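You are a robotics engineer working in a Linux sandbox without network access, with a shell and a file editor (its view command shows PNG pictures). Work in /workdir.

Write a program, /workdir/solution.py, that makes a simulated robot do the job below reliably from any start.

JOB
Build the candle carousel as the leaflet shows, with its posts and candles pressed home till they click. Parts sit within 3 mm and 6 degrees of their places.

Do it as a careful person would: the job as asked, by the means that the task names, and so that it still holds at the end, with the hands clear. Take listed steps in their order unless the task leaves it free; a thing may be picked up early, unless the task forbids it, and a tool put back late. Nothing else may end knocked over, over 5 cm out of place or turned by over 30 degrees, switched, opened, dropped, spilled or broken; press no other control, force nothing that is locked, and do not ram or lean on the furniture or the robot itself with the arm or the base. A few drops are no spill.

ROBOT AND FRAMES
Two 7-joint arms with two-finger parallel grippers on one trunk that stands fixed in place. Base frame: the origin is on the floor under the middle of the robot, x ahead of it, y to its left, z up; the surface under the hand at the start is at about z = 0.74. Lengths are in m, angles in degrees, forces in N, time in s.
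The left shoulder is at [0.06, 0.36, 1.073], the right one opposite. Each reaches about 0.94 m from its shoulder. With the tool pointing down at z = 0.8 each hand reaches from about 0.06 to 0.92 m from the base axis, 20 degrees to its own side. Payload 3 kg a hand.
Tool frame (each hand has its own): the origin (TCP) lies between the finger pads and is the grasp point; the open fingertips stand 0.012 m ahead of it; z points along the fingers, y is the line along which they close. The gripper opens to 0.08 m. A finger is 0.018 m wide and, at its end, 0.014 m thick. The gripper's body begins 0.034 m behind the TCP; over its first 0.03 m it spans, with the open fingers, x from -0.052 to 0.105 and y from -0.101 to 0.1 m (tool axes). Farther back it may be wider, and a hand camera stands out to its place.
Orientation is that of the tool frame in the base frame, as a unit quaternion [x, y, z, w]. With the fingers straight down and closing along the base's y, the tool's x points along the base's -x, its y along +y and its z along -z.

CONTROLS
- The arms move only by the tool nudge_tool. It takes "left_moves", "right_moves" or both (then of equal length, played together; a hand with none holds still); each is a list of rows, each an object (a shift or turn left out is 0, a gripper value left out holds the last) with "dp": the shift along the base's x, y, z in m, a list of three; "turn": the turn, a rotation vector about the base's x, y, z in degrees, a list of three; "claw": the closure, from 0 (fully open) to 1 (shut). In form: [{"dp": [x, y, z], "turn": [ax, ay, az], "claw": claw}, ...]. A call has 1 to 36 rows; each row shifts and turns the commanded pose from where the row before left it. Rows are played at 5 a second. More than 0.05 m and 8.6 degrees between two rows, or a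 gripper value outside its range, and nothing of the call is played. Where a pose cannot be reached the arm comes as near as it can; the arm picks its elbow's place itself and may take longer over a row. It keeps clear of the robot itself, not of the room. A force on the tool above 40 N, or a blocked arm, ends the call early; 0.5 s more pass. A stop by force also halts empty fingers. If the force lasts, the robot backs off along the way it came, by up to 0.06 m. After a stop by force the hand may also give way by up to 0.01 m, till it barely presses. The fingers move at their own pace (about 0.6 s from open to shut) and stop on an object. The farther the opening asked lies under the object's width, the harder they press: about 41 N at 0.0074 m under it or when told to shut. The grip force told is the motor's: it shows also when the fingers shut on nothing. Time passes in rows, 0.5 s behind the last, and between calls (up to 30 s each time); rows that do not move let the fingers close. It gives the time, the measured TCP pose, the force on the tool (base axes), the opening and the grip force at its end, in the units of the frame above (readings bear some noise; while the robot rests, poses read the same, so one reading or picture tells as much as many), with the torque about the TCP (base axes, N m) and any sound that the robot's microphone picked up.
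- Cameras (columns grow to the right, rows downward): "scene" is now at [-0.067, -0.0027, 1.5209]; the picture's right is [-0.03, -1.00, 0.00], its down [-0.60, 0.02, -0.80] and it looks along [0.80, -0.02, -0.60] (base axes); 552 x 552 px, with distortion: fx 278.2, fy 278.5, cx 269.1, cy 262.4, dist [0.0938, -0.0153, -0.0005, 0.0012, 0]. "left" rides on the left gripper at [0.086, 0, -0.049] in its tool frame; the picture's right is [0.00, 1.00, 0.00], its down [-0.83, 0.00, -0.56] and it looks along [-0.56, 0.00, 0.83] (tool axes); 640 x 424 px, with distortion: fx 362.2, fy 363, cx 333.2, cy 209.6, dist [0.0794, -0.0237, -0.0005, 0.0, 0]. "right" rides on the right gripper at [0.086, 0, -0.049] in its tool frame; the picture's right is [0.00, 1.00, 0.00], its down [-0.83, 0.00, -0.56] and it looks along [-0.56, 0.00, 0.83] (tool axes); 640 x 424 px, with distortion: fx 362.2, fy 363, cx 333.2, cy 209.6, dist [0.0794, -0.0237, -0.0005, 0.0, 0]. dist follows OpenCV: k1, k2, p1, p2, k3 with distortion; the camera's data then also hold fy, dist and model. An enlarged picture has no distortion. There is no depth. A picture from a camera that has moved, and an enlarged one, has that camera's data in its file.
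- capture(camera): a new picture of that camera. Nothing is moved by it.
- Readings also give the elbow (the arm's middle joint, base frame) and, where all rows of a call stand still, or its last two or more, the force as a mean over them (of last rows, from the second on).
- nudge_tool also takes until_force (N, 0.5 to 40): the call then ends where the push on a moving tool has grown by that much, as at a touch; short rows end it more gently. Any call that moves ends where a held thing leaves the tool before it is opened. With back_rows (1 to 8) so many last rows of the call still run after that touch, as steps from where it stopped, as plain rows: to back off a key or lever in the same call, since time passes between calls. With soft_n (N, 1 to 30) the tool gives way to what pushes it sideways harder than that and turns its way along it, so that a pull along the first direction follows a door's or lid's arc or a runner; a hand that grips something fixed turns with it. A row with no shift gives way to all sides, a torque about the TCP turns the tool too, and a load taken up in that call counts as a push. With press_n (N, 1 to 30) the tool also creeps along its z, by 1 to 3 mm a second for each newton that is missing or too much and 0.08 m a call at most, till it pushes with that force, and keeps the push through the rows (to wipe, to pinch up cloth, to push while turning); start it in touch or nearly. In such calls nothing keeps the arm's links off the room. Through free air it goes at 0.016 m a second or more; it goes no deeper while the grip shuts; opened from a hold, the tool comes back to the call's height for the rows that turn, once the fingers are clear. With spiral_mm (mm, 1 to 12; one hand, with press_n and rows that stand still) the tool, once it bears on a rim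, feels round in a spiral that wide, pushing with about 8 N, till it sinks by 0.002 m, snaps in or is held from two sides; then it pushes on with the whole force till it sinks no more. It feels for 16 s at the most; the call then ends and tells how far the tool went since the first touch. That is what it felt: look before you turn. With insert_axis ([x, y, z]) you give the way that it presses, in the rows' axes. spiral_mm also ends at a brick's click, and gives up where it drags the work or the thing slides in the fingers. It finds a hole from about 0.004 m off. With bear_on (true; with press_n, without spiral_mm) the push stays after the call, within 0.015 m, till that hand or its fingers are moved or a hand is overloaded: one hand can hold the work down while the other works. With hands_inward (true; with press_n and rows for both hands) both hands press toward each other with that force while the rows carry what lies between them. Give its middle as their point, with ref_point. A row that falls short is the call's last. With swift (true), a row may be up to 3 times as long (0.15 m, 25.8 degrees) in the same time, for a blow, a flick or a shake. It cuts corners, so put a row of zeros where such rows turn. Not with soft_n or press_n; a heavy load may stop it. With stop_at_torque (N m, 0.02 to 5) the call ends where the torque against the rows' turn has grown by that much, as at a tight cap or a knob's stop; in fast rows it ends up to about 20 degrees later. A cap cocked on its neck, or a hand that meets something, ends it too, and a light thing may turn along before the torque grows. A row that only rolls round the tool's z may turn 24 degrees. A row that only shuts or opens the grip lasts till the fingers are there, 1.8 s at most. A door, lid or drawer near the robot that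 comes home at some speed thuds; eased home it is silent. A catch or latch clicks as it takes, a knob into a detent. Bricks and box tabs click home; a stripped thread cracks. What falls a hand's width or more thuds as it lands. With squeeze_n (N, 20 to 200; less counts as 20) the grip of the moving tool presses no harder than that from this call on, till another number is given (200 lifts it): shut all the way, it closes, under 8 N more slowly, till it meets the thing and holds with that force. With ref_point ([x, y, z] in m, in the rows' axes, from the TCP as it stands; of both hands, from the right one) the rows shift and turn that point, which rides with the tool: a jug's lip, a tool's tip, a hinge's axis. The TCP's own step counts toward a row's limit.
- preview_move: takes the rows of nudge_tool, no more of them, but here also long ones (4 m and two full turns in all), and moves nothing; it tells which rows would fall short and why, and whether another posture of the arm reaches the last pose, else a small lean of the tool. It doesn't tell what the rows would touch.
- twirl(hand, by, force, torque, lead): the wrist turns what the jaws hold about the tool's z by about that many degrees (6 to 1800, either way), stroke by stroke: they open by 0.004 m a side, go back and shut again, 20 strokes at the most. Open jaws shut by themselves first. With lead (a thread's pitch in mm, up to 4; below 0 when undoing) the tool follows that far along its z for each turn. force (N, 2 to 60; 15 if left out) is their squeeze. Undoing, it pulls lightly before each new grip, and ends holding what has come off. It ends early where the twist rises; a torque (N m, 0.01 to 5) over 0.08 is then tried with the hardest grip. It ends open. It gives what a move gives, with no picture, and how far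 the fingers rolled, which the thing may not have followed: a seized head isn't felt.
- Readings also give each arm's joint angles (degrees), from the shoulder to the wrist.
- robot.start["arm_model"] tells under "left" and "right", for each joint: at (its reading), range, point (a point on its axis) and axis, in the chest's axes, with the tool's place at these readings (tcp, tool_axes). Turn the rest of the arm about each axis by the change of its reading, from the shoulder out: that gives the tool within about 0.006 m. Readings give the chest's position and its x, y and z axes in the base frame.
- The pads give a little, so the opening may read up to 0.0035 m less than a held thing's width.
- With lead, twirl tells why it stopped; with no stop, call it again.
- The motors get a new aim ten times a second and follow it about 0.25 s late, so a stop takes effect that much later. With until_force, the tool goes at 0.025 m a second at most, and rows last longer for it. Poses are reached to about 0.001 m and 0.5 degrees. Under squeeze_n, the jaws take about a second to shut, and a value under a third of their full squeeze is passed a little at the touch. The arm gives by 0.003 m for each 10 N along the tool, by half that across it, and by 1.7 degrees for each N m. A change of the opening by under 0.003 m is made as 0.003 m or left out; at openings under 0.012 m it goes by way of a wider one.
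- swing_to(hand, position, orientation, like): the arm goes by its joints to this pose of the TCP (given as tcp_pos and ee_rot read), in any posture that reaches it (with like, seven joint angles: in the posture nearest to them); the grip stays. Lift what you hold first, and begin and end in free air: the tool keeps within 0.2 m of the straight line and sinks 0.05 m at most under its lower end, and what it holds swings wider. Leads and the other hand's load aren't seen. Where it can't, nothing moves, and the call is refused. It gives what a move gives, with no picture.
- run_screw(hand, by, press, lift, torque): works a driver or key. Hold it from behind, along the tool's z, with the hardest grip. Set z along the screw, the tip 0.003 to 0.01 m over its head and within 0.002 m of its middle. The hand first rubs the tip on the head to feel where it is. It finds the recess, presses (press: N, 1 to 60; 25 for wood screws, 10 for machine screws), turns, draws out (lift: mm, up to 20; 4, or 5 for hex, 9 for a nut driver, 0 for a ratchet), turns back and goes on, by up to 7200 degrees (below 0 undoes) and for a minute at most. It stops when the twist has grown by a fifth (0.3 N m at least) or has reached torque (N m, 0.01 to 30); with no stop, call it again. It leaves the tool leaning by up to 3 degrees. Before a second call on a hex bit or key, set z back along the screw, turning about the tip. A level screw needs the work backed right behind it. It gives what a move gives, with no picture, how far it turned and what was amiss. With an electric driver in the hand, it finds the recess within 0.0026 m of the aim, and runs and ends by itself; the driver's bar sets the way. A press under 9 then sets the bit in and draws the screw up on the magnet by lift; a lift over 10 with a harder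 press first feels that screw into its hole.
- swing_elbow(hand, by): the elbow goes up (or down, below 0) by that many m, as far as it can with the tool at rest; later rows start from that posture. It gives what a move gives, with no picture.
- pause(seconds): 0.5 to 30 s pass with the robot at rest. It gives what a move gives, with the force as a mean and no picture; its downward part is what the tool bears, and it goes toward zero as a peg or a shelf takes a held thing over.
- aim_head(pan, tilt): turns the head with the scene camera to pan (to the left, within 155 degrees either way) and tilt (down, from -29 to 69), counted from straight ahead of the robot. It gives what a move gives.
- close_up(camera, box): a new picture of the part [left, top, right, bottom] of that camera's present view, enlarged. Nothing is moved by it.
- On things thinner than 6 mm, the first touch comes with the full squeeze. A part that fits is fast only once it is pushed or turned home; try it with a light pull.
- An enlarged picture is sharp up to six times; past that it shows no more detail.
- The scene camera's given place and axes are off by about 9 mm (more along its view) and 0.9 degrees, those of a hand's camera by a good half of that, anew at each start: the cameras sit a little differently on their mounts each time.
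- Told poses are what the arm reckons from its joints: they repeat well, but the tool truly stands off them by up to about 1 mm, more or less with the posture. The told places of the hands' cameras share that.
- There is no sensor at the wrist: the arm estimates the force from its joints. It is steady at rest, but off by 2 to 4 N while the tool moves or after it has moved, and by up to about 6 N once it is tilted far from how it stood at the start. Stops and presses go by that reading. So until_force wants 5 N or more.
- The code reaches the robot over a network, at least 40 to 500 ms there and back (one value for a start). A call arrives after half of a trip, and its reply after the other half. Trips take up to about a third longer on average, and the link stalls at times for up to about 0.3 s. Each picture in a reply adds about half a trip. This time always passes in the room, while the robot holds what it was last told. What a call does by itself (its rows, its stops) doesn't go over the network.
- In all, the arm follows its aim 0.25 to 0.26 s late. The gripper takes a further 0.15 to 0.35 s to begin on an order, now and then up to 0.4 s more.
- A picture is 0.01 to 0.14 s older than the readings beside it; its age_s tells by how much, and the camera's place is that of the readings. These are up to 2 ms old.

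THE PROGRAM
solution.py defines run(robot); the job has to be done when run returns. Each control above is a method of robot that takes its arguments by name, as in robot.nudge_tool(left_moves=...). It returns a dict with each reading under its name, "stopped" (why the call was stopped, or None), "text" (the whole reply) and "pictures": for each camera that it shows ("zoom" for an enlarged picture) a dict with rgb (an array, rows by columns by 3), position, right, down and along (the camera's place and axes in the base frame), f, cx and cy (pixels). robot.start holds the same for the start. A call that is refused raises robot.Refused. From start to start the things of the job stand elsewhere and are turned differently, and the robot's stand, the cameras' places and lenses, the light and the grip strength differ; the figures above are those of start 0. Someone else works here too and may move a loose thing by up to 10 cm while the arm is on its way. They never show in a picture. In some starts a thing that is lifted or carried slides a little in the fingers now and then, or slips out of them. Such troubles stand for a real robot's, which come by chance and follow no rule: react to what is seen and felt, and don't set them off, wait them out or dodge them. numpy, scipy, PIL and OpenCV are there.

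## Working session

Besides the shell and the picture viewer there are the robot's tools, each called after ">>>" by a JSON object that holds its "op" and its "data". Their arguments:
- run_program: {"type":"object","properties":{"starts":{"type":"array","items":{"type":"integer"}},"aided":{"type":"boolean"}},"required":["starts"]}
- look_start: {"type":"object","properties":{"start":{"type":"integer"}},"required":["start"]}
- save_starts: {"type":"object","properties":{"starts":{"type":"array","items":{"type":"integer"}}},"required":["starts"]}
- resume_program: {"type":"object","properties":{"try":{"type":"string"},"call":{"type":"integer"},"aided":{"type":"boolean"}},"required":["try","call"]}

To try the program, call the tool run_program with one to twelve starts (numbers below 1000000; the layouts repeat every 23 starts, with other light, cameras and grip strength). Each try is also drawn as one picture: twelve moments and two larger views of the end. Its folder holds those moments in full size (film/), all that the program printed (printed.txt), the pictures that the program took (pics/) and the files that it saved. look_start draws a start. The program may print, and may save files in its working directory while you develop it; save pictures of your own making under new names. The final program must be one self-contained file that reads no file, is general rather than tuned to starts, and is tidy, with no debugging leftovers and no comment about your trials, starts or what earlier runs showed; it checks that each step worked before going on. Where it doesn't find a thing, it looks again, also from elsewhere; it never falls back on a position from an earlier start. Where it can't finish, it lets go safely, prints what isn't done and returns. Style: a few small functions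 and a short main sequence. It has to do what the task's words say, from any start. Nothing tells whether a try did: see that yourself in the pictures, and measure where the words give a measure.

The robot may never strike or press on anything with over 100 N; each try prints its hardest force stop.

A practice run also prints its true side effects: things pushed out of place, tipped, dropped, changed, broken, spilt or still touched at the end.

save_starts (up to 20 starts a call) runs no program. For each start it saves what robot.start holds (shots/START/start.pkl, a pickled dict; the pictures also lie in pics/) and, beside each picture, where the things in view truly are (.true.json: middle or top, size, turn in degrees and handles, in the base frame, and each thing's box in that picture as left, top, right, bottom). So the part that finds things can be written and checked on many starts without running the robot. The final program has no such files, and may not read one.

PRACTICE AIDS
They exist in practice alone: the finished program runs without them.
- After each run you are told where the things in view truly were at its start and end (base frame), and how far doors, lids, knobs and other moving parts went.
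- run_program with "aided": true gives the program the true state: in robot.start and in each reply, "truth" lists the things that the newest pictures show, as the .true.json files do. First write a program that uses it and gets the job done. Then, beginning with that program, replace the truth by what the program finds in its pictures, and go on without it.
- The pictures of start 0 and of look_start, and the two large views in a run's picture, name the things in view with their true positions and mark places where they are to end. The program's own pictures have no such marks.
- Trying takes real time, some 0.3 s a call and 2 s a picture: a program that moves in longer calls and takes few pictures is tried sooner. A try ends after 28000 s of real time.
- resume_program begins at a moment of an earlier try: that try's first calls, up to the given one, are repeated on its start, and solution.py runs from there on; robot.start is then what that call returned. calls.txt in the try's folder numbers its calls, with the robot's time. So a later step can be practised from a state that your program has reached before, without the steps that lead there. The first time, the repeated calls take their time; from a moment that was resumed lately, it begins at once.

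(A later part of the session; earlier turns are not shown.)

```bash
cd /workdir && cat src/b_vision.py
```

```text
# ---------------------------------------------------------------- seeing

def colour_masks(rgb, white):
    red, green, blue = np.log(cv2.GaussianBlur(rgb.astype(np.float32), (0, 0), 1) + 4).transpose(2, 0, 1)
    a, b = red - green - white[0], green - blue - white[1]
    return {"wood": (a > 0.08) & (a < 0.33) & (b > a + 0.03) & (b < 0.65),
            "brown": (a > 0.32) & (a < 0.8) & (b > 0.15) & (b < 0.7),
            "brass": (a > 0.1) & (b > 0.6),
            "green": (a < -0.2) & (b > 0.3),
            "red": (a > 0.7) & (b < 0.4),
            "grey": (abs(a) < 0.13) & (abs(b) < 0.11)}


def white_point(rgb):
    """The colour cast of a picture that shows much of the pale table."""
    red, green, blue = np.log(cv2.GaussianBlur(rgb.astype(np.float32), (0, 0), 2) + 4).transpose(2, 0, 1)
    casts = np.dstack([red - green, green - blue])
    pale = (abs(casts - (0, 0.07)) < 0.17).all(2) & (green > np.median(green))
    return np.median(casts[pale], axis=0) if pale.any() else np.zeros(2)


class View:
    """A picture with its camera's pose and lens, and the hand that shows in it."""

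    def __init__(self, picture, pose, white, hand):
        self.pose, self.hand = pose, hand
        self.lens = picture["f"], picture.get("fy", picture["f"]), picture["cx"], picture["cy"]
        self.distortion = picture.get("dist", [0] * 5)
        self.size = np.array(picture["rgb"].shape[1::-1])
        self.image = cv2.GaussianBlur(picture["rgb"].astype(np.float32), (0, 0), 0.7)
        self.masks = colour_masks(picture["rgb"], white)

    def pixels(self, points):
        p = apply(inv(self.pose), points)
        x, y = np.clip(p[..., :2] / np.maximum(p[..., 2:], MM), -1.5, 1.5).T
        k1, k2, p1, p2, k3 = self.distortion
        q = x * x + y * y
        gain = 1 + q * (k1 + q * (k2 + q * k3))
        fx, fy, cx, cy = self.lens
        return np.array([cx + fx * (x * gain + 2 * p1 * x * y + p2 * (q + 2 * x * x)),
                         cy + fy * (y * gain + p1 * (q + 2 * y * y) + 2 * p2 * x * y)]).T

    def inside(self, uv):
        return ((uv > 3) & (uv < self.size - 4)).all(-1)

    def lookup(self, image, uv):
        u, v = np.clip(np.round(uv), 0, self.size - 1).astype(int).T
        return image[v, u].T

    def tint(self, colours):
        """Where one of the colours is at most three pixels away."""
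        mask = np.any([self.masks[colour] for colour in colours], axis=0).astype(np.uint8)
        return cv2.dilate(mask, np.ones((7, 7), np.uint8))

    def shows(self, points, screens):
        """Which points lie in the picture and behind none of the screens."""
        shown = self.inside(self.pixels(points))
        for screen in [self.hand, *screens]:
            back = inv(screen.pose)
            shown[shown] = ~screen.shape.hides(apply(back, points[shown]), apply(back, self.pose[:3, 3]), MM)
        return shown

    def outline(self, part, scene, move=np.eye(4), spacing=1.5 * MM):
        """The visible edge points of a part, their pixels and normals, and their share of all."""
        pose = move @ part.pose
        points, along = part.shape.edges(apply(inv(pose), self.pose[:3, 3]), spacing)
        if part.carrier is None and not part.fallen:
            points, along = (column[points[:, 2] >= part.kind.sunk] for column in (points, along))
        points, along = apply(pose, points), along @ pose[:3, :3].T
        shown = self.shows(points, [other for other in scene if other is not part])
        uv = self.pixels(points[shown])
        tangent = self.pixels((points + 1e-4 * along)[shown]) - uv
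        normal = tangent[:, ::-1] * (1, -1) / (norm(tangent, axis=1)[:, None] + 1e-12)
        return points[shown], uv, normal, shown.mean()

    def edges_near(self, uv, normal, reach):
        """Offset and clearness (0 to 1) of the best colour step along each normal, within reach pixels."""
        t = np.arange(-reach - 1, reach + 1.01, 0.5)
        line = uv[:, None] + t[:, None] * normal[:, None]
        aside = normal[:, None, ::-1] * (1, -1)
        profile = np.mean([cv2.remap(self.image, (line + k * aside).astype(np.float32), None, cv2.INTER_CUBIC,
                                     borderMode=cv2.BORDER_REPLICATE) for k in (-1, 0, 1)], axis=0)
        slope = norm(profile[:, 2:] - profile[:, :-2], axis=2) / np.sqrt(profile.mean((1, 2)) + 8)[:, None]
        a, b, c, t = slope[:, :-2], slope[:, 1:-1], slope[:, 2:], t[2:-2]
        merit = ((b >= a) & (b > c)) * np.minimum(b, 1 + b / 10) * np.exp(-(t / reach) ** 2)
        best = np.arange(len(uv)), merit.argmax(1)
        a, b, c, found = a[best], b[best], c[best], merit[best] > 0
        offset = t[best[1]] + found * 0.25 * (a - c) / np.minimum(a - 2 * b + c, -1e-6)
        return offset, found * np.clip((b - 0.2) / 0.5, 0, 1)

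    def edge_maps(self, colours):
        """For eight directions, how much each pixel lies near such an edge of these colours."""
        gx, gy = (cv2.Sobel(self.image, -1, dx, 1 - dx) / 8 for dx in (1, 0))
        whole, tint = (gx * gx + gy * gy).sum(2) + 1e-3, self.tint(colours)
        maps = []
        for c, s in around(1, 16)[:8]:
            energy = ((c * gx + s * gy) ** 2).sum(2)
            clear = np.clip(np.sqrt(energy / (self.image.mean(2) + 8)) / 0.7 - 0.3, 0, 1)
            response = (clear * (energy / whole) ** 3 * tint).astype(np.float32)
            maps.append(cv2.GaussianBlur(cv2.dilate(response, np.ones((3, 3))), (0, 0), 1))
        return np.array(maps)


def agreement(views, part, scene):
    """The share of a part's visible outline that the pictures bear out; 0 if too little shows."""
    marks = []
    for view in views:
        _, uv, normal, share = view.outline(part, scene)
        if share > 0.2:
            offset, clear = view.edges_near(uv, normal, 2)
            offset -= np.clip(np.median(offset), -0.7, 0.7)
            tint = view.lookup(view.tint(part.kind.colours), uv)
            marks.append((np.mean(clear * tint * np.exp(-(offset / 1.3) ** 2)), share))
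    return np.average(np.array(marks)[:, 0], weights=np.array(marks)[:, 1]) if marks else 0.0


def fit(views, members, scene, pivot, freedom, reaches=(10, 8, 6, 4, 3, 2, 2, 2)):
    """Moves the first of the members, which carries the rest, till their outlines lie on the pictures' edges.

    freedom: the likely size of that move along and about the axes of pivot, in mm and degrees.
    A seventh unknown lets the outlines swell, so that a blurred width is not taken for a distance.
    """
    scale = np.r_[np.multiply(freedom[:3], MM), np.radians(freedom[3:])]
    state = np.zeros(7)

    def move(values):
        return pivot @ twist(values[:6] * scale) @ inv(pivot)

    for reach in reaches:
        matrix, pull = np.eye(7), -state
        probes = [move(state + 1e-3 * axis) @ inv(move(state)) for axis in np.eye(7)[:6]]
        for view, part in itertools.product(views, members):
            points, uv, normal, _ = view.outline(part, scene, move(state))
            if len(uv):
                offset, clear = view.edges_near(uv + state[6] * normal, normal, reach)
                weight = clear / (1 + (3 * offset / reach) ** 2) / reach ** 2
                slopes = [((view.pixels(apply(probe, points)) - uv) * normal).sum(1) * 1e3 for probe in probes]
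                slopes = np.array(slopes + [np.ones(len(uv))])
                matrix, pull = matrix + slopes * weight @ slopes.T, pull + slopes @ (weight * offset)
        state = state + np.linalg.solve(matrix, pull)
    members[0].pose = move(state) @ members[0].pose


def best_fit(views, members, scene, starts, pivot, freedom):
    """Fits from one start after another till the pictures agree well; keeps the best and tells its agreement."""
    part, best = members[0], (-1, None)
    for part.pose in starts:
        fit(views, members, scene, pivot(), freedom)
        best = max(best, (agreement(views, part, scene), part.pose), key=first)
        if best[0] > 0.68:
            break
    mark, part.pose = best
    return mark


def fit_resting(views, part, scene, rise=2, doubt=0):
    """Measures a part that rests within doubt of where it is believed to; tells how well the pictures agree."""
    pose, tilt = part.pose, 3
    if not (part.kind in (SPINDLE, WHEEL) or lean(pose) > 4):
        pose, tilt = frame(pose[:3, 3]) @ turned("z", spin(pose)), 0.3
    shifts = sorted(grid(*[np.arange(-doubt, doubt + MM, 4 * MM)] * 2, [0]), key=norm)
    return best_fit(views, [part], scene, [frame(shift) @ pose for shift in shifts],
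                    lambda: frame(part.middle), (4, 4, rise, tilt, tilt, 8))


def attitudes(kind, fallen):
    """Poses in which a part may rest on a surface, with its middle over the origin."""
    if fallen:
        flat = frame((-kind.shape.height / 2, 0, kind.shape.radius)) @ turned("y", 90)
        return [turned("z", yaw) @ flat for yaw in range(0, 360, 8)]
    if kind.fold:
        return [turned("z", yaw) for yaw in np.arange(0, 360 / kind.fold, 12 if kind is TURNTABLE else 4.5)]
    return [np.eye(4)]


def search(view, kind, level, area=TABLE_AREA, fallen=False):
    """Parts of a kind that may rest at this level within an area, judged roughly, the likeliest first."""
    cell, maps, rough = 0.04, view.edge_maps(kind.colours), []
    shifts = grid(*[np.linspace(-cell / 2, cell / 2, 19)] * 2)
    for x, y in grid(*(np.arange(low, high + cell / 2, cell) for low, high in area)):
        about = view.pixels(np.c_[shifts * 1.5 + (x, y), np.full(len(shifts), level + 0.015 + kind.sunk)])
        if not view.lookup(view.masks[kind.colours[0]], about[view.inside(about)]).any():
            continue
        for attitude in attitudes(kind, fallen):
            part = Part(kind, frame((x, y, level)) @ attitude)
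            points, uv, normal, share = view.outline(part, [], spacing=4 * MM)
            if share < 0.5:
                continue
            slopes = np.stack([view.pixels(points + MM * axis) - uv for axis in np.eye(3)[:2]], 1) / MM
            u, v = np.clip(np.round(uv[:, None] + shifts @ slopes), 0, view.size - 1).astype(int).T
            direction = np.round(np.arctan2(normal[:, 1], normal[:, 0]) / np.pi * 8).astype(int) % 8
            marks = maps[direction, v, u].mean(1)
            part.pose = frame((*shifts[marks.argmax()], 0)) @ part.pose
            rough.append((marks.max(), part))
    chosen = []
    for _, part in sorted(rough, key=first, reverse=True):
        if len(chosen) < 4 + 3 * kind.count and all(apart(part.pose, other.pose) > 0.012 for other in chosen):
            chosen.append(part)
    return chosen
```

```bash
cd /workdir && cat src/c_hand.py src/d_bench.py
```

```text
# ---------------------------------------------------------------- a hand

@dataclass
class Body:
    shape: Shape
    pose: np.ndarray


class Hand:
    """One arm with its gripper and its camera."""

    def __init__(self, robot, name):
        self.robot, self.name, self.side = robot, name, 1 if name == "left" else -1
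        self.rest = frame((0.40, 0.42 * self.side, 1.08)) @ tool_attitude(0, 0)
        self.white = white_point(robot.start["pictures"][name]["rgb"])
        self.shoulder = np.array([0.06, 0.36 * self.side, 1.073])
        self.mount, self.heard, self.mishaps = np.eye(4), "", []
        self.read(robot.start)

    def read(self, reply):
        position, attitude, force, opening = (reply[f"{self.name}_{reading}"] for reading in
                                              ("tcp_pos", "ee_rot", "contact_force", "gripper_width"))
        self.pose = frame(position, Rotation.from_quat(attitude).as_matrix())
        self.force, self.opening = np.array(force), opening
        self.heard += " ".join(line for line in reply["text"].splitlines() if line.startswith("heard"))

    def play(self, rows, **options):
        """Plays rows, and tells whether they ran to their end."""
        for begin in range(0, len(rows), 36):
            reply = self.robot.nudge_tool(**{f"{self.name}_moves": rows[begin:begin + 36]}, **options)
            self.read(reply)
            if reply["stopped"]:
                return False
        return True

    def path(self, start, end, stride=0.035):
        """Poses from start to end; the hand turns the way round that its wrist allows."""
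        yaws = [wrapped(spin(pose) + 65 * self.side) - 65 * self.side for pose in (start, end)]
        tilts = [(turned("z", -yaw) @ pose)[:3, :3] for yaw, pose in zip(yaws, (start, end))]
        swing = Rotation.from_matrix(tilts[1] @ tilts[0].T).as_rotvec()
        turn = np.hypot(yaws[1] - yaws[0], np.degrees(norm(swing)))
        shares = np.linspace(0, 1, 2 + int(max(apart(start, end) / stride, turn / 7.5)))
        return [frame(start[:3, 3] + share * (end - start)[:3, 3])
                @ turned("z", yaws[0] + share * (yaws[1] - yaws[0]))
                @ frame(rotation=Rotation.from_rotvec(share * swing).as_matrix() @ tilts[0]) for share in shares]

    def move(self, target, stride=0.035, **options):
        poses = self.path(self.pose, target, stride)
        return self.play([{"dp": (b - a)[:3, 3].tolist(),
                           "turn": Rotation.from_matrix(b[:3, :3] @ a[:3, :3].T).as_rotvec(degrees=True).tolist()}
                          for a, b in zip(poses, poses[1:])], **options)

    def go(self, target, **options):
        """Moves through free air, and makes sure that the hand got there."""
        for _ in range(3):
            if not self.move(target, **options):
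                raise Trouble(f"the {self.name} hand was stopped on its way")
            if apart(self.pose, target) < 3 * MM and lean(self.pose, target) < 2:
                return
        raise Trouble(f"the {self.name} hand does not reach its aim")

    def set_opening(self, width):
        self.play([{"claw": 1 - width / 0.08}])

    def holds(self, part):
        return part.carrier is self and abs(self.opening - part.kind.width) < 8 * MM

    def look(self):
        self.play([{}] * 2)
        picture = self.robot.capture(camera=self.name)["pictures"][self.name]
        axes = Rotation.from_matrix(np.c_[picture["right"], picture["down"], picture["along"]]).as_matrix()
        camera = frame(apply(self.pose, CAMERA), axes) @ self.mount
        return View(picture, camera, self.white, Body(hand_shape(self.opening), self.pose))

    def forearm(self, pose):
        """The middles of balls that enclose the wrist and the forearm near it; the wrist's own comes first."""
        flange = apply(pose, (0, 0, -0.207))
        across = unit(np.cross(pose[:3, 2], self.shoulder - flange))
        wrist = flange + 0.088 * np.cross(across, pose[:3, 2])
        return wrist + grid((0, 0.06, 0.12), (0, -0.06, 0.06)) @ [unit(self.shoulder - wrist), across]

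    def strain(self, pose):
        """A cost that grows as a tool pose nears the arm's limits or an earlier mishap; endless out of reach."""
        arm = self.forearm(pose)[0] - self.shoulder
        roll = abs(wrapped(self.side * (spin(pose) - np.degrees(np.arctan2(arm[1], arm[0]))) + 45))
        if norm(arm) > 0.712 or roll > 133 or lean(pose) < 120:
            return np.inf
        repeats = sum(norm((pose - bad)[:2, 3]) < 0.03 and norm((pose - bad)[:3, :3]) < 0.6 for bad in self.mishaps)
        return ((max(norm(arm) - 0.62, 0) / 0.05) ** 3 + (roll / 110) ** 6 + ((180 - lean(pose)) / 20) ** 2
                + 3 * repeats)

    def calibrate(self, base):
        """Learns how the camera really sits on the hand, from pictures of the base from several sides."""
        sightings, homeward = [], unit((self.shoulder - base.middle) * (1, 1, 0))
        for yaw, pitch in (65, 5), (25, 25), (-5, -12), (-45, 20), (-75, -10), (-105, 5):
            facing = frame(base.middle) @ tool_attitude(yaw * self.side, pitch) @ frame((-0.04, 0, -0.23))
            poses = [frame(homeward * back) @ facing for back in np.arange(0, 0.17, 0.02)]
            for pose in [pose for pose in poses if self.strain(pose) < 6][:1]:
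                self.go(pose)
                view = self.look()
                for seen in search(view, BASE, TABLE, [(at - 0.02, at + 0.02) for at in base.middle[:2]])[:1]:
                    seen.pose = nearest_twin(seen.pose, base.pose, 90)
                    fit([view], [seen], [], seen.pose, (8, 8, 8, 2, 2, 4))
                    if agreement([view], seen, []) > 0.6:
                        sightings.append((view, view.outline(seen, [])[0][::10], seen.pose))
        if len(sightings) < 3:
            raise Trouble(f"the {self.name} camera does not see the base well")

        def misfit(values):
            errors = [values / np.r_[[6 * MM] * 3, [0.015] * 3, 0.02, 0.02, MM, 0.002, 0.002, 0.1]]
            for view, points, seen in sightings:
                unmount = view.pose @ inv(view.pose @ twist(values[:6]))
                expected = apply(unmount @ level @ twist(values[6:]) @ inv(seen), points)
                errors.append((view.pixels(expected) - view.pixels(points)).ravel() / np.sqrt(len(points)) * 4)
            return np.concatenate(errors)

        level = frame((*base.pose[:2, 3], TABLE)) @ turned("z", spin(base.pose))
        values = least_squares(misfit, np.zeros(12), x_scale=0.01).x
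        self.mount, base.pose = self.mount @ twist(values[:6]), level @ twist(values[6:])


# ---------------------------------------------------------------- the work place

SEEN = 0.4                # the least agreement at which a part counts as seen
LOOKOUTS = [              # x, y to the hand's own side, z, yaw to that side, pitch; one list for each round
    [(0.50, 0.14, 1.05, 0, 0), (0.50, 0.36, 1.05, 0, 0)],
    [(0.58, 0.04, 1.10, 30, -10), (0.58, 0.40, 1.08, -45, -10)],
    [(0.42, 0.08, 1.16, 0, -12), (0.66, 0.26, 1.08, -85, -15)]]


class Bench:
    """The two hands and all that is known of the parts."""

    def __init__(self, robot):
        self.hands = Hand(robot, "left"), Hand(robot, "right")
        self.parts = []

    def all_of(self, *kinds):
        return [part for part in self.parts if part.kind in kinds]

    @property
    def base(self):
        return self.all_of(BASE)[0]

    def cloud(self, but=None):
        """Points on everything that stands on the table."""
        return np.vstack([np.zeros((0, 3))] + [apply(part.pose, part.shape.cloud) for part in self.parts
                                               if part is not but and part.carrier not in self.hands])

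    def travel(self, hand, target):
        """Up, and across to above target, with the hand and its load clear of all that stands about."""
        def cells(points):
            return tuple(np.clip((points[:, :2] + 1) * 100, 0, 249).astype(int).T)

        for other in self.hands:
            if other is not hand and apart(other.pose, other.rest) > 0.02:
                self.withdraw(other)
        cloud, skyline = self.cloud(), np.full((250, 250), MAT + 0.025)
        np.maximum.at(skyline, cells(cloud), cloud[:, 2])
        loads = [apply(part.local, part.shape.cloud[::3]) for part in self.parts if part.carrier is hand]
        skyline = cv2.dilate(skyline, np.ones((9, 9) if loads else (29, 29)))
        body = np.vstack([hand_shape(hand.opening).cloud] + loads)
        ends = [raised(pose, -pose[2, 3]) for pose in (hand.pose, target)]
        swept = np.vstack([points for pose in hand.path(*(raised(end, 1) for end in ends), 0.015)
                           for points in (apply(pose, body), hand.forearm(pose) - (0, 0, FOREARM))]) - (0, 0, 1)
        height = max((skyline[cells(swept)] - swept[:, 2]).max() + 0.025, hand.pose[2, 3], target[2, 3])
        if height > hand.pose[2, 3] + MM:
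            hand.go(raised(ends[0], height))
        hand.go(raised(ends[1], height))

    def withdraw(self, hand):
        hand.go(raised(hand.pose, max(1.02 - hand.pose[2, 3], 0)))
        hand.go(hand.rest)

    def overview(self, lookouts):
        views = []
        middle = self.base.pose[1, 3] if self.parts else 0
        for hand, (x, y, z, yaw, pitch) in itertools.product(self.hands, lookouts):
            pose = frame((x, middle + y * hand.side, z)) @ tool_attitude(yaw * hand.side, pitch)
            self.travel(hand, pose)
            hand.go(pose)
            views.append(hand.look())
        return views

    def find_base(self):
        """Finds the base, and calibrates both hand cameras on it."""
        for lookouts in LOOKOUTS:
            sightings = [(fit_resting([view], part, [], rise=8), part) for view in self.overview(lookouts[:1])
                         for part in search(view, BASE, TABLE)[:3]]
            mark, base = max(sightings, key=first, default=(0, None))
            if mark > 0.55:
                self.parts.append(base)
                for hand in self.hands:
                    self.travel(hand, hand.pose)
                    hand.calibrate(base)
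                return
        raise Trouble("the base is nowhere to be seen")

    def locate_work(self, views):
        """Measures the base with all that is built on it; looks for it if it has been moved."""
        base, believed = self.base, self.base.pose
        rigid = [base] + [part for part in self.all_of(POST, CROSS, CANDLE) if part.carrier is base]
        area = [(at - 0.12, at + 0.12) for at in believed[:2, 3]]
        guesses = (part.pose for view in views for part in search(view, BASE, TABLE, area))
        starts = (nearest_twin(guess, believed, 90) for guess in itertools.chain([believed], guesses))
        if best_fit(views, rigid, self.parts, starts, lambda: base.pose, (4, 4, 1, 0.2, 0.2, 4)) < 0.5:
            base.pose = believed
            raise Trouble("the base is not where it was")
        for turntable in self.all_of(TURNTABLE):
            if turntable.carrier is base:
                riders = [part for part in self.parts if part.carrier is turntable]
                fit(views, [turntable] + riders, self.parts, turntable.pose, (0.3, 0.3, 0.3, 0.3, 0.3, 15))

    def survey(self):
        """Looks the table over till every part is accounted for; returns the pictures."""
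        views = []
        for lookouts in LOOKOUTS:
            fresh = self.overview(lookouts)
            views += fresh
            self.locate_work(views)
            for part in [part for part in self.parts if part.carrier is None and part.kind is not BASE]:
                if fit_resting(views, part, self.parts, doubt=4 * MM) < SEEN:
                    self.parts.remove(part)
            for fallen in (False, True):
                self.add_missing(fresh, views, fallen)
            if not self.missing():
                return views
        raise Trouble(f"a {self.missing()[0].name} is nowhere to be seen")

    def missing(self):
        return [kind for kind in KIT if len(self.all_of(kind)) < kind.count]

    def add_missing(self, fresh, views, fallen):
        on_base = [(at - 0.1, at + 0.1) for at in self.base.pose[:2, 3]]
        guesses = [part for kind in self.missing() if kind.topples or not fallen for view in fresh
                   for level, area in ((MAT, TABLE_AREA), (TABLE + 0.022, on_base))
                   for part in search(view, kind, level, area, fallen)]
        sightings = [(fit_resting(views, part, self.parts, rise=5), part) for part in guesses]
        for mark, part in sorted(sightings, key=first, reverse=True):
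            alone = all(norm(part.middle - other.middle) > 0.016 for other in self.parts)
            if mark > SEEN and alone and part.kind in self.missing():
                self.parts.append(part)
```

```bash
cd /workdir && cat src/e_job.py
```

```text
# ---------------------------------------------------------------- choosing how to take and bring a part

GAPE = 20 * MM            # how much wider than a part the fingers open
OVER = 4 * MM
HOVER = 0.06              # height of the last look before a grasp
WORK_X = 0.60             # where the base is in easy reach of both hands


@dataclass(eq=False)
class Seat:
    kind: Kind
    on: Kind
    place: tuple          # in mm, on the part that carries it
    filled: bool = False

    def pose(self, bench):
        return bench.all_of(self.on)[0].pose @ frame(np.multiply(self.place, MM)) @ turned("z", 45)


def effort(hand, pose, shape, cloud):
    """What it costs to bring the open hand down to a pose: the arm's strain and the nearness of things."""
    strain = max(hand.strain(pose), hand.strain(raised(pose, 0.12)))
    if strain == np.inf or apply(pose, shape.cloud)[:, 2].min() < TABLE:
        return np.inf
    balls = hand.forearm(pose)
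    tall = cloud[cloud[:, 2] > balls[:, 2].min() - 0.1]
    gap = min(cdist(balls, tall).min(initial=1), balls[:, 2].min() - MAT) - FOREARM
    near = cloud[(cloud[:, 2] > pose[2, 3] - 0.07) & (norm(cloud[:, :2] - pose[:2, 3], axis=1) < 0.22)]
    gap = min(gap, *(shape.distance(apply(inv(raised(pose, height)), near)) for height in (0, 0.03, 0.06, 0.09)))
    return strain + (max(0.018 - gap, 0) / 0.006) ** 2 if gap > MM else np.inf


def grasps(part, shape):
    """Ways to hold a part, as (yaw, pitch, pose of the tool in the part's frame)."""
    ways = ((0, 180), (-55, -45, -35, 35, 45, 55)) if part.fallen else (range(0, 360, 15), range(-20, 31, 10))
    for yaw, pitch in itertools.product(*ways):
        grasp = frame((0, 0, part.kind.grip)) @ tool_attitude(yaw, pitch)
        dip = apply(grasp, shape.cloud)[:, 0].max() - part.shape.radius + 1.5 * MM if part.fallen else 0
        if dip < 0.011:
            yield yaw, pitch, frame((-dip, 0, 0)) @ grasp


def fit_period(kind):
    """The turns by which a part may differ on its seat; 0: any."""
    return 90 if kind is CROSS else 0


def best_placing(bench, hand, seat, grasp):
    """The least effort to bring a part held by grasp to a seat, and the tool's pose there."""
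    shape, cloud = hand_shape(seat.kind.width + GAPE * 0.6), bench.cloud()
    poses = [seat.pose(bench) @ turned("z", yaw) @ grasp for yaw in range(0, 360, fit_period(seat.kind) or 15)]
    return min(((effort(hand, pose, shape, cloud), pose) for pose in poses), key=first)


def choose(bench, seats):
    """The hand, part, grasp and seat for the next move; the hardest seat comes first."""
    kind, picks = seats[0].kind, {}
    shape = hand_shape(kind.width + GAPE)
    for part in [part for part in bench.all_of(kind) if part.carrier is None]:
        cloud = bench.cloud(but=part)
        for hand, (yaw, pitch, grasp) in itertools.product(bench.hands, grasps(part, shape)):
            cost, key = effort(hand, part.pose @ grasp, shape, cloud), (hand, pitch, yaw % (fit_period(kind) or 15))
            if cost < picks.get(key, [np.inf])[0]:
                picks[key] = cost, hand, part, grasp
    plans = []
    for seat in seats:
        best = (np.inf,)
        for cost, hand, part, grasp in sorted(picks.values(), key=first):
            if cost < best[0] and (total := cost + best_placing(bench, hand, seat, grasp)[0]) < best[0]:
                best = total, hand, part, grasp, seat
        if best[0] < np.inf:
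            plans.append(best)
    if not plans:
        raise Trouble(f"no hand can bring a {kind.name} to its seat")
    return max(plans, key=first)[1:]


# ---------------------------------------------------------------- handling

def fetch(bench, hand, part, grasp):
    """Takes hold of a part, after making sure that it is still there."""
    hand.set_opening(part.kind.width + GAPE)
    bench.travel(hand, raised(part.pose @ grasp, HOVER))
    hand.go(raised(part.pose @ grasp, HOVER), until_force=8)
    if fit_resting([hand.look()], part, bench.parts, doubt=8 * MM) < SEEN:
        raise Trouble(f"the {part.kind.name} is not where it was")
    hand.go(raised(part.pose @ grasp, HOVER - 0.01))
    hand.go(part.pose @ grasp, until_force=8)
    hand.set_opening(0)
    part.pass_to(hand)
    part.taken_from = part.pose
    if not hand.holds(part):
        raise Trouble(f"the fingers missed the {part.kind.name}")


def measure_held(bench, hand, part):
    """Measures in one picture the work, and how a part sits in the fingers, where it may have slid."""
    view = hand.look()
    if not hand.holds(part):
        raise Trouble(f"the {part.kind.name} slipped out")
    bench.locate_work([view])
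    believed = part.local
    starts = [hand.pose @ turned("y", swing) @ believed @ frame((0, 0, -slide))
              for slide, swing in grid((0, 0.008, -0.008, 0.016), (0, 7, -7, 14, -14, 21, -21))]
    if best_fit([view], [part], bench.parts, starts, lambda: hand.pose, (2, 0.6, 2, 1, 3, 3)) < SEEN:
        part.local = believed
        raise Trouble(f"the {part.kind.name} is not seen in the fingers")


def seated(bench, part, seat):
    """The pose on its seat that is nearest to the part's present one."""
    return nearest_twin(seat.pose(bench), part.pose, fit_period(part.kind))


def align(bench, hand, part, seat, height):
    """Brings a held part onto its seat's axis, as the camera sees both, and tells whether it is there."""
    for _ in range(4):
        if not hand.move(raised(seated(bench, part, seat), height) @ inv(part.local), until_force=8):
            return False
        measure_held(bench, hand, part)
        error = inv(seated(bench, part, seat)) @ part.pose
        if norm(error[:2, 3]) < 0.6 * MM and lean(error) < 0.8:
            break
    return norm(error[:2, 3]) < 2 * MM and lean(error) < 3


def insert(bench, hand, part, seat, feel):
    """Lowers a held part onto its seat, if need be feeling for the hole; tells whether it went all the way."""
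    hand.heard = ""
    stops = [mouth + 8 * MM for mouth in part.kind.mouths] + [0]
    for above, below in zip(stops, stops[1:]):
        if not align(bench, hand, part, seat, above):
            return False
        target = seated(bench, part, seat)
        hand.move(raised(target, above - 2 * MM) @ inv(part.local))
        hand.move(raised(target, below - OVER) @ inv(part.local), until_force=7)
        if feel and part.pose[2, 3] > target[2, 3] + below + 4 * MM:
            hand.play([{}] * 5, press_n=10, spiral_mm=4, insert_axis=[0, 0, -1])
        if not hand.holds(part) or part.pose[2, 3] > target[2, 3] + below + 4 * MM:
            return False
    return True


def press_home(hand):
    """Pushes ever harder till the part clicks, and tells whether it did."""
    step, pushed = 3 * MM, 0
    while "snap" not in hand.heard:
        if pushed > 0.03 or not hand.play([{"dp": [0, 0, -step]}]):
            return "snap" in hand.heard
        pushed += step
    hand.play([{"dp": [0, 0, pushed]}])
    return True


def put(bench, hand, part, seat):
    """Brings a held part to its seat and home."""
    for attempt in range(4):
        cost, pose = best_placing(bench, hand, seat, inv(part.local))
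        if cost == np.inf:
            break
        bench.travel(hand, raised(pose, part.kind.mouths[0] + 0.02))
        measure_held(bench, hand, part)
        if insert(bench, hand, part, seat, feel=attempt > 0) and (not part.kind.clicks or press_home(hand)):
            return
    raise Trouble(f"the {part.kind.name} does not go onto its seat")


def release(hand, part):
    hand.set_opening(part.kind.width + GAPE * 0.6)
    part.pass_to(None)
    hand.go(raised(hand.pose, HOVER))


def confirm(bench, hand, part, seat):
    """Makes sure that a part has stayed on its seat, and counts it to the work from now on."""
    view = hand.look()
    bench.locate_work([view])
    part.pose = seated(bench, part, seat)
    mark, target = fit_resting([view], part, bench.parts), seated(bench, part, seat)
    if mark < SEEN or apart(part.pose, target) > 3 * MM or lean(part.pose, target) > 5:
        raise Trouble(f"the {part.kind.name} did not stay on its seat")
    part.pose = target
    part.pass_to(bench.all_of(seat.on)[0])
    seat.filled = True


def free_hands(bench):
    """Puts back what the hands hold, and opens them."""
    for part in [part for part in bench.parts if part.carrier in bench.hands]:
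        hand = part.carrier
        if part.kind is not BASE and hand.holds(part):
            target = part.taken_from @ inv(part.local)
            bench.travel(hand, target)
            hand.move(raised(target, -2 * MM), until_force=6)
        elif part.kind is not BASE:
            bench.parts.remove(part)
        release(hand, part)


def draw_base_near(bench, views):
    """Slides the base over bare table till its far side is in reach too."""
    base, ring = bench.base, np.c_[around(0.125, 36), np.full(36, TABLE)]

    def drawback(shift):
        points = ring + (*base.pose[:2, 3] + shift, 0)
        bare = [view.lookup(view.masks["grey"], view.pixels(points[view.shows(points, bench.parts)])) for view in views]
        return 30 * (1 - np.concatenate(bare).mean()) + 25 * shift[0] + 10 * abs(shift[1])

    if base.pose[0, 3] < WORK_X + 0.03:
        return
    shift = min(grid(np.arange(WORK_X - base.pose[0, 3], 0, 0.01), np.arange(-0.04, 0.041, 0.005)), key=drawback)
    cup = min(around(86 * MM, 4), key=lambda at: apply(base.pose, (*at, 0))[0])
    shape, cloud, slide = hand_shape(BASE.width + GAPE), bench.cloud(but=base), frame((*shift, 0))
    ways = [(hand, frame((*cup, 0)) @ grasp) for hand in bench.hands for _, pitch, grasp in grasps(base, shape)
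            if pitch == 0]
    costs = [sum(effort(hand, move @ base.pose @ grasp, shape, cloud) for move in (np.eye(4), slide))
             for hand, grasp in ways]
    if shift[0] < -0.02 and min(costs) < np.inf:
        hand, grasp = ways[np.argmin(costs)]
        fetch(bench, hand, base, grasp)
        hand.move(slide @ hand.pose, stride=0.008, until_force=15)
        release(hand, base)
        bench.locate_work([hand.look()])


# ---------------------------------------------------------------- the job

def leaflet():
    """The steps in their order, each a list of seats."""
    pegs = [(x, y, 6) for x, y in around(31, 3)]
    return [[Seat(TURNTABLE, BASE, (0, 0, 24))],
            [Seat(FIR, TURNTABLE, peg) for peg in pegs[:2]],
            [Seat(SNOWMAN, TURNTABLE, pegs[2])],
            [Seat(POST, BASE, (x, y, 20)) for x, y in around(66, 4, 45)],
            [Seat(CROSS, BASE, (0, 0, 125))],
            [Seat(SPINDLE, BASE, (0, 0, 40))],
            [Seat(CANDLE, BASE, (x, y, 23)) for x, y in around(86, 4)],
            [Seat(WHEEL, BASE, (0, 0, 172))]]


def do_step(bench, seats):
    """Fills the seats of one step; after a mishap it looks the table over and tries again."""
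    for tries_left in range(7, -1, -1):
        try:
            if bench.missing() or tries_left < 7:
                draw_base_near(bench, bench.survey())
            while free := [seat for seat in seats if not seat.filled]:
                hand, part, grasp, seat = choose(bench, free)
                fetch(bench, hand, part, grasp)
                put(bench, hand, part, seat)
                release(hand, part)
                confirm(bench, hand, part, seat)
            return
        except Trouble as trouble:
            if not tries_left:
                raise
            print(f"Trying again: {trouble}.")
            for hand in bench.hands:
                hand.mishaps.append(hand.pose)
            free_hands(bench)


def run(robot):
    bench, steps = Bench(robot), leaflet()
    try:
        bench.find_base()
        for seats in steps:
            do_step(bench, seats)
        print("The carousel is built.")
    except (Trouble, robot.Refused) as trouble:
        undone = ", ".join(seat.kind.name for seats in steps for seat in seats if not seat.filled)
        print(f"Stopped: {trouble}. Not in place: {undone}.")
    with suppress(Trouble, robot.Refused):
        free_hands(bench)
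    for hand in bench.hands:
        with suppress(Trouble, robot.Refused):
            bench.withdraw(hand)
```

```bash
cd /workdir && cat dev_tail.py dev_seat.py lg.sh rp.py t_held.py; ls runs; ls runs/012_start0 | head; ls start0 start0/pics
```

```text
# ================= development only
import pickle as _pk, time as _tm, traceback as _tb, sys as _sys
np.set_printoptions(precision=1, suppress=True, linewidth=220)
_F = None; _LOG = []; _R = None; _VIEWS = []
def _log(*a):
    print('%4d %6.1f' % (len(_LOG), _R.t), *a, file=_F, flush=True)
def _p(T):
    return '%s lean %.1f spin %.0f' % (T[:3, 3] * 1e3, lean(T), spin(T))
class _Proxy:
    def __init__(s, r): s.r = r; s.start = r.start; s.Refused = r.Refused; s.t = 0; s.truth = {}
    def __getattr__(s, n):
        def call(**k):
            out = getattr(s.r, n)(**k)
            s.t = out.get('t', s.t)
            keep = dict(out); keep['pictures'] = {c: dict(v, rgb=cv2.imencode('.png', v['rgb'])[1]) for c, v in out.get('pictures', {}).items()}
            _LOG.append((n, k, keep))
            if out.get('truth'): s.truth = out['truth']
            if out.get('stopped') or 'heard' in out['text']:
                h = 'left' if 'left_moves' in k else 'right'
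                _log('   ->', (out.get('stopped') or '')[:110], [x for x in out['text'].split('\n') if 'heard' in x], out.get(h + '_tcp_pos'), out.get(h + '_contact_force'), out.get(h + '_gripper_width'))
            return out
        return call
def _vs(part):
    ts = [t for t in _R.truth if part.kind.name in t['name']]
    if not ts: return ''
    d = min((part.middle - t['centre'] for t in ts), key=norm)
    return 'vs truth %s' % (d * 1e3)
def _wrap(owner, name, after=None, before=None):
    f = owner[name] if isinstance(owner, dict) else getattr(owner, name)
    def g(*a, **k):
        if before: before(*a, **k)
        t0 = _tm.process_time()
        try: r = f(*a, **k)
        except Trouble as e:
            _log('TROUBLE in', name, e); raise
        if after: after(r, _tm.process_time() - t0, *a, **k)
        return r
    if isinstance(owner, dict): owner[name] = g
    else: setattr(owner, name, g)
_G = globals(); _B = []
def _alook(v, dt, hand):
    _VIEWS.append(dict(call=len(_LOG), hand=hand.name, cam=v.pose, tool=hand.pose, opening=hand.opening, white=hand.white,
        parts=[(p.kind.name, p.pose, None if p.carrier is None else 'hand' if isinstance(p.carrier, Hand) else p.carrier.kind.name) for p in _B[0].parts]))
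    _R.lastview = v
_wrap(Bench, '__init__', lambda r, dt, b, robot: _B.append(b))
_wrap(Hand, 'look', _alook)
_wrap(Hand, 'calibrate', lambda r, dt, h, b: _log('calibrated', h.name, h.mount[:3, 3] * 1e3, Rotation.from_matrix(h.mount[:3, :3]).as_rotvec(degrees=True) * 10, _p(b.pose), _vs(b)))
def _asurvey(views, dt, b):
    _log('survey %d views %.0fs' % (len(views), dt))
    for p in b.parts: _log('    ', p.kind.name, _p(p.pose), '%.2f' % agreement(views, p, b.parts), 'seated' if p.carrier else '')
_wrap(Bench, 'survey', _asurvey)
_wrap(Bench, 'locate_work', lambda r, dt, b, views: _log('   work', _p(b.base.pose), '%.2f' % agreement(views, b.base, b.parts), _vs(b.base), *['tt %s %.2f' % (_p(t.local), agreement(views, t, b.parts)) for t in b.all_of(TURNTABLE) if t.carrier is b.base and not b.all_of(POST)[0].carrier]))
_wrap(_G, 'choose', lambda r, dt, b, s: _log('CHOOSE %.0fs' % dt, r[0].name, r[1].kind.name, _p(r[1].pose), '| tool', _p(r[1].pose @ r[2]), '| seat', np.array(r[3].place)))
_wrap(_G, 'fetch', lambda r, dt, b, h, p, g: _log('  fetched', _p(p.pose), _vs(p), 'w %.1f' % (h.opening * 1e3), 'local', _p(p.local)))
_wrap(_G, 'measure_held', lambda r, dt, b, h, p: _log('   held', _p(p.local), '%.2f' % agreement([_R.lastview], p, b.parts), 'w %.1f' % (h.opening * 1e3), _vs(p), '%.1fs' % dt))
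_wrap(_G, 'align', lambda r, dt, b, h, p, s, z: _log('  aligned', r, _p(inv(seated(b, p, s)) @ p.pose), '| tool', _p(h.pose)))
_wrap(_G, 'insert', lambda r, dt, b, h, p, s, feel: _log('  inserted', r, _p(inv(seated(b, p, s)) @ p.pose), h.force))
_wrap(_G, 'press_home', lambda r, dt, h: _log('  pressed', r, h.force))
_fr = fit_resting; _last = {}
def fit_resting(views, part, scene, **k):
    before = part.pose; m = _fr(views, part, scene, **k)
    if part in scene and len(views) == 1: _log('   rest', part.kind.name, 'moved', (part.pose - before)[:3, 3] * 1e3, 'lean %.1f' % lean(part.pose), '%.2f' % m, _vs(part))
    return m
_wrap(_G, 'confirm', lambda r, dt, b, h, p, s: _log('DONE', p.kind.name))
_wrap(_G, 'put'); _wrap(_G, 'draw_base_near', lambda r, dt, b, v: _log('base at', _p(b.base.pose)))
_run = run
def run(robot):
    global _F, _R
    _F = open('log.txt', 'w'); _R = _Proxy(robot)
    try: _run(_R)
    except Exception:
        _tb.print_exc(file=_F); _F.flush(); raise
    finally:
        _log('END cpu %.0f' % _tm.process_time())
        _pk.dump(dict(start={k: v for k, v in robot.start.items()}, log=_LOG, views=_VIEWS), open('log.pkl', 'wb'))
_ins=insert
def insert(bench, hand, part, seat, feel):
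    global OVER
    OVER = 0.030 if part.kind is WHEEL else 0.010 if part.kind is SPINDLE else 0.004
    if part.kind is WHEEL and not feel: part.kind.mouths=(0.02,)
    r=_ins(bench, hand, part, seat, feel)
    if part.kind in (SPINDLE,WHEEL):
        z=(inv(bench.base.pose)@part.pose)[2,3]*1e3; _log('SEAT',z,r)
        if abs(z-seat.place[2])<(7 if part.kind is SPINDLE else 30): seat.place=(0,0,z); return True
    return r
#!/bin/bash
# lg.sh run from to : log lines without survey listings and work lines
awk -v a=$2 -v b=$3 '$1>=a && $1<=b' /workdir/runs/$1/log.txt | grep -v -E "^ *[0-9]+ +[0-9.]+      |${4:-   work}" | sed -e 's/the force on the tool changed by as much as was asked; the commanded pose now li/touch/' -e 's/stopped in row/row/' -e 's/  */ /g' | cut -c1-180
import pickle,sys,glob,time
exec(''.join(open(f).read() for f in sorted(glob.glob('/workdir/src/*.py'))))
np.set_printoptions(precision=1,suppress=True,linewidth=200)
KN={k.name:k for k in KIT}
def P(T): return '%s lean %.1f spin %.0f'%(T[:3,3]*1e3,lean(T),spin(T))
class Run:
    def __init__(s,name):
        s.dir=glob.glob(f'/workdir/runs/{name}*')[0];d=pickle.load(open(s.dir+'/log.pkl','rb'));s.log=d['log'];s.views={v['call']:v for v in d['views']};s.start=d['start']
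    def view(s,call):
        v=s.views[call];c=dict(s.log[call-1][2]['pictures'][v['hand']]);c['rgb']=cv2.imdecode(c['rgb'],1)
        V=View(c,v['cam'],v['white'],Body(hand_shape(v['opening']),v['tool']));V.rgb=c['rgb'];V.truth=s.log[call-1][2].get('truth',[]);V.call=call
        parts=[Part(KN[n],T) for n,T,_ in v['parts']]
        for p,(n,T,car) in zip(parts,v['parts']):
            if car=='hand': p.pass_to(V.hand)
            elif car: p.pass_to([q for q in parts if q.kind.name==car][0])
        return V,parts
def draw(V,parts,show=None,z=1,box=None,lines=True):
    im=cv2.resize(V.rgb,None,fx=z,fy=z,interpolation=cv2.INTER_CUBIC)[...,::-1].copy()
    for p in (parts if show is None else show) if lines else []:
        for u in V.outline(p,parts)[1]: cv2.circle(im,tuple(np.round((u+.5)*z-.5).astype(int).tolist()),0 if z<3 else 1,(0,255,0),-1)
    if box is not None: im=im[max(0,int(box[1]*z)):int(box[3]*z),max(0,int(box[0]*z)):int(box[2]*z)]
    im=im[::-1,::-1].copy();cv2.putText(im,str(V.call),(4,16),0,.5,(0,255,255),1);return im
def tile(ims,cols,out='/tmp/m.png'):
    H=max(i.shape[0] for i in ims);W=max(i.shape[1] for i in ims);M=np.zeros(((len(ims)+cols-1)//cols*H,cols*W,3),np.uint8)
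    for k,i in enumerate(ims): M[k//cols*H:k//cols*H+i.shape[0],k%cols*W:k%cols*W+i.shape[1]]=i
    cv2.imwrite(out,M)
def vs(V,part):
    ts=[t for t in V.truth if part.kind.name in t['name']]
    return min((part.middle-t['centre'] for t in ts),key=norm)*1e3 if ts else np.full(3,np.nan)
if __name__=='__main__':
    R=Run(sys.argv[1]);tile([draw(*R.view(int(c.rstrip('n'))),lines=not c.endswith('n')) for c in sys.argv[2:]],2)
from rp import *
R=Run(sys.argv[1]);prior=None
for c in R.views:
    V,parts=R.view(c);held=[p for p in parts if p.carrier is V.hand]
    if not held: prior=None;continue
    p=held[0]
    if prior is None: prior=p.local
    p.local=prior
    sw=fit([V],[p],parts,V.hand.pose,eval(sys.argv[2]),(12,8,6,4,3,2,2,2))
    print(c,p.kind.name,P(p.local),'swell %.2f agr %.2f'%(sw,agreement([V],p,parts)),vs(V,p))
002_start0
003_start0
004_start0
005_start0
006_start0
007_start0
008_start0
009_start0
010_start0
011_start0
011_start8
012_start0
012_start8
calls.txt
film
film.png
log.pkl
log.txt
pics
printed.txt
solution.py
start0:
pics

start0/pics:
000_left.json
000_left.png
000_right.json
000_right.png
000_scene.json
000_scene.png
```

View /workdir/start0/pics/000_scene.png

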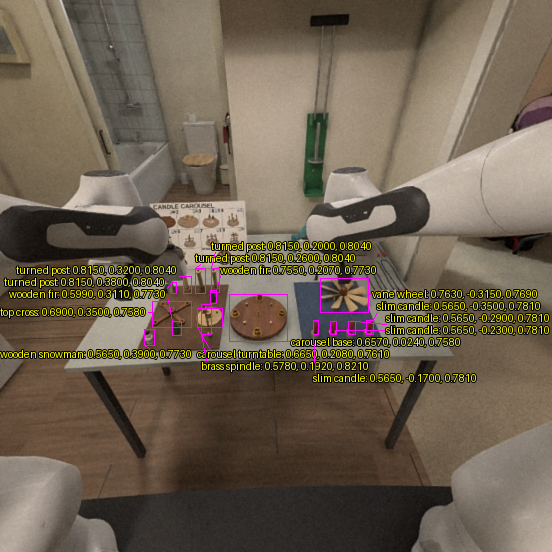

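```bash
cd /workdir && grep -n -E "CHOOSE|DONE|TROUBLE" runs/012_start0/log.txt | cut -c1-200 | head -80
```

```text
25:  83  164.5 CHOOSE 1s left turntable [664.7 208.1 746.4] lean 0.3 spin 59 | tool [664.6 208.2 774.4] lean 179.7 spin -136 | seat [ 0  0 24]
37: 105  198.5 DONE turntable
38: 105  198.5 CHOOSE 1s left fir [599.7 310.5 744.3] lean 0.0 spin 0 | tool [599.7 310.5 772.3] lean 180.0 spin -45 | seat [31.  0.  6.]
43: 118  219.9 TROUBLE in measure_held the fir is not seen in the fingers
44: 118  219.9 TROUBLE in put the fir is not seen in the fingers
65: 141  254.4 CHOOSE 2s left fir [602.5 311.6 744.4] lean 0.0 spin -0 | tool [602.5 311.6 772.4] lean 180.0 spin -45 | seat [31.  0.  6.]
84: 173  306.8 DONE fir
85: 173  306.8 CHOOSE 1s left fir [752.8 208.  747.8] lean 0.0 spin 0 | tool [752.8 208.  775.8] lean 170.0 spin 45 | seat [-15.5  26.8   6. ]
103: 204  350.7 DONE fir
104: 204  350.7 CHOOSE 0s left snowman [566.2 390.1 743.7] lean 0.1 spin -0 | tool [566.2 390.  768.7] lean 179.9 spin -45 | seat [-15.5 -26.8   6. ]
122: 235  394.6 DONE snowman
123: 235  394.6 CHOOSE 1s left post [816.2 379.9 744.4] lean 0.1 spin -0 | tool [816.2 380.1 832.4] lean 169.9 spin -45 | seat [-46.7 -46.7  20. ]
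137: 261  432.5 DONE post
138: 261  432.5 CHOOSE 1s left post [816.  319.9 744.7] lean 0.1 spin 0 | tool [816.1 320.  832.7] lean 169.9 spin -45 | seat [ 46.7 -46.7  20. ]
152: 287  468.8 DONE post
153: 287  468.8 CHOOSE 0s left post [812.  261.2 746.5] lean 0.0 spin 0 | tool [812.1 261.2 834.5] lean 170.0 spin -45 | seat [46.7 46.7 20. ]
166: 310  500.2 DONE post
167: 310  500.2 CHOOSE 0s left post [812.  201.  747.5] lean 0.0 spin 0 | tool [812.  201.  835.5] lean 170.0 spin -15 | seat [-46.7  46.7  20. ]
183: 340  538.0 DONE post
184: 340  538.0 CHOOSE 0s left cross [691.5 349.8 743.9] lean 0.1 spin 45 | tool [691.4 349.8 767.9] lean 179.9 spin -45 | seat [  0   0 125]
196: 362  569.6 DONE cross
197: 362  569.6 CHOOSE 1s left spindle [576.4 189.8 745.1] lean 2.9 spin 0 | tool [581.3 194.3 875. ] lean 177.1 spin -60 | seat [ 0  0 40]
235: 418  629.7 DONE spindle
236: 418  629.7 CHOOSE 8s left candle [ 563.8 -169.4  745.7] lean 0.0 spin 0 | tool [ 563.8 -169.4  801.7] lean 170.0 spin -60 | seat [86.  0. 23.]
277: 479  750.8 DONE candle
278: 479  750.8 CHOOSE 4s left candle [ 564.7 -229.1  745.3] lean 0.0 spin 0 | tool [ 564.7 -229.1  801.3] lean 160.0 spin -60 | seat [ 0. 86. 23.]
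317: 538  867.3 DONE candle
318: 538  867.3 CHOOSE 2s right candle [ 565.6 -289.4  744. ] lean 0.0 spin 0 | tool [ 565.6 -289.4  800. ] lean 170.0 spin 60 | seat [-86.   0.  23.]
344: 581  940.4 DONE candle
345: 581  940.4 CHOOSE 1s right candle [ 566.5 -349.9  744.5] lean 0.0 spin 0 | tool [ 566.5 -349.9  800.5] lean 170.0 spin 60 | seat [ -0. -86.  23.]
393: 658 1086.3 TROUBLE in put the candle does not go onto its seat
414: 684 1123.1 TROUBLE in choose no hand can bring a candle to its seat
434: 704 1155.5 TROUBLE in choose no hand can bring a candle to its seat
454: 724 1206.3 TROUBLE in choose no hand can bring a candle to its seat
474: 744 1232.7 TROUBLE in choose no hand can bring a candle to its seat
494: 764 1258.8 TROUBLE in choose no hand can bring a candle to its seat
514: 784 1309.7 TROUBLE in choose no hand can bring a candle to its seat
534: 804 1336.1 TROUBLE in choose no hand can bring a candle to its seat
```

```bash
cd /workdir && grep -n -E "CHOOSE|DONE|TROUBLE" runs/012_start8/log.txt | cut -c1-200 | head -80
```

```text
27: 124  251.6 CHOOSE 1s left turntable [712.4 240.7 746.4] lean 0.3 spin 6 | tool [712.3 240.7 774.4] lean 179.7 spin -144 | seat [ 0  0 24]
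39: 146  286.3 DONE turntable
40: 146  286.3 CHOOSE 2s left fir [797.6 222.7 746.5] lean 0.0 spin 0 | tool [797.6 222.7 774.5] lean 180.0 spin 30 | seat [-15.5  26.8   6. ]
53: 168  319.4 DONE fir
54: 168  319.4 CHOOSE 1s left fir [805.7 276.3 746.6] lean 0.0 spin 0 | tool [805.7 276.3 774.6] lean 170.0 spin 30 | seat [31.  0.  6.]
68: 193  355.9 DONE fir
69: 193  355.9 CHOOSE 1s left snowman [656.8 364.2 746.1] lean 0.1 spin 0 | tool [656.8 364.2 771.1] lean 179.9 spin -45 | seat [-15.5 -26.8   6. ]
80: 215  391.3 DONE snowman
81: 215  391.3 CHOOSE 1s left post [855.6 432.8 746.6] lean 0.1 spin 0 | tool [855.7 432.8 834.6] lean 160.1 spin -30 | seat [46.7 46.7 20. ]
95: 241  428.0 DONE post
96: 241  428.0 CHOOSE 1s left post [859.8 373.1 746.5] lean 0.2 spin 0 | tool [860.1 373.2 834.5] lean 160.1 spin -30 | seat [-46.7 -46.7  20. ]
109: 264  460.3 DONE post
110: 264  460.3 CHOOSE 0s left post [864.2 313.4 746.5] lean 0.1 spin 0 | tool [864.3 313.5 834.5] lean 160.0 spin -30 | seat [ 46.7 -46.7  20. ]
113: 277  479.3 TROUBLE in locate_work the base is not where it was
114: 277  479.3 TROUBLE in measure_held the base is not where it was
115: 277  479.3 TROUBLE in put the base is not where it was
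119: 344  614.9 TROUBLE in survey a candle is nowhere to be seen
123: 408  749.7 TROUBLE in survey a candle is nowhere to be seen
145: 472  885.5 CHOOSE 0s left post [864.2 314.1 746.3] lean 0.1 spin -0 | tool [864.3 314.2 834.3] lean 160.0 spin -30 | seat [ 46.7 -46.7  20. ]
161: 502  950.1 DONE post
162: 502  950.1 CHOOSE 0s left post [868.6 254.2 746.2] lean 0.1 spin 0 | tool [868.8 254.3 834.2] lean 160.1 spin -15 | seat [-46.7  46.7  20. ]
176: 527  983.0 DONE post
177: 527  983.0 CHOOSE 0s left cross [750.8 368.1 746.3] lean 0.1 spin 46 | tool [750.7 368.1 770.3] lean 179.9 spin -59 | seat [  0   0 125]
189: 549 1014.3 DONE cross
190: 549 1014.3 CHOOSE 1s left spindle [630.2 227.7 745.9] lean 3.0 spin 0 | tool [635.  232.4 875.7] lean 177.0 spin -60 | seat [ 0  0 40]
212: 584 1053.3 DONE spindle
213: 584 1053.3 CHOOSE 8s left candle [ 606.1 -124.9  745.6] lean 0.0 spin 0 | tool [ 606.1 -124.9  801.6] lean 180.0 spin -60 | seat [86.  0. 23.]
227: 610 1101.0 DONE candle
228: 610 1101.0 CHOOSE 4s left candle [ 608.8 -186.1  745. ] lean 0.0 spin 0 | tool [ 608.9 -186.1  801. ] lean 160.0 spin -45 | seat [ 0. 86. 23.]
249: 643 1162.2 DONE candle
250: 643 1162.2 CHOOSE 2s right candle [ 609.2 -244.3  745.9] lean 0.0 spin 0 | tool [ 609.2 -244.3  801.9] lean 170.0 spin 75 | seat [-86.   0.  23.]
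252: 650 1184.7 TROUBLE in fetch the candle is not where it was
256: 714 1305.0 TROUBLE in survey a candle is nowhere to be seen
276: 734 1357.3 TROUBLE in choose no hand can bring a candle to its seat
298: 798 1477.0 CHOOSE 3s right candle [ 609.4 -244.   745.6] lean 0.0 spin 0 | tool [ 609.4 -244.   801.6] lean 170.0 spin 45 | seat [-86.   0.  23.]
300: 803 1508.0 TROUBLE in fetch the candle is not where it was
320: 823 1531.0 TROUBLE in choose no hand can bring a candle to its seat
324: 887 1656.2 TROUBLE in survey a candle is nowhere to be seen
328: 951 1803.5 TROUBLE in survey a candle is nowhere to be seen
332:1015 1952.7 TROUBLE in survey a candle is nowhere to be seen
```

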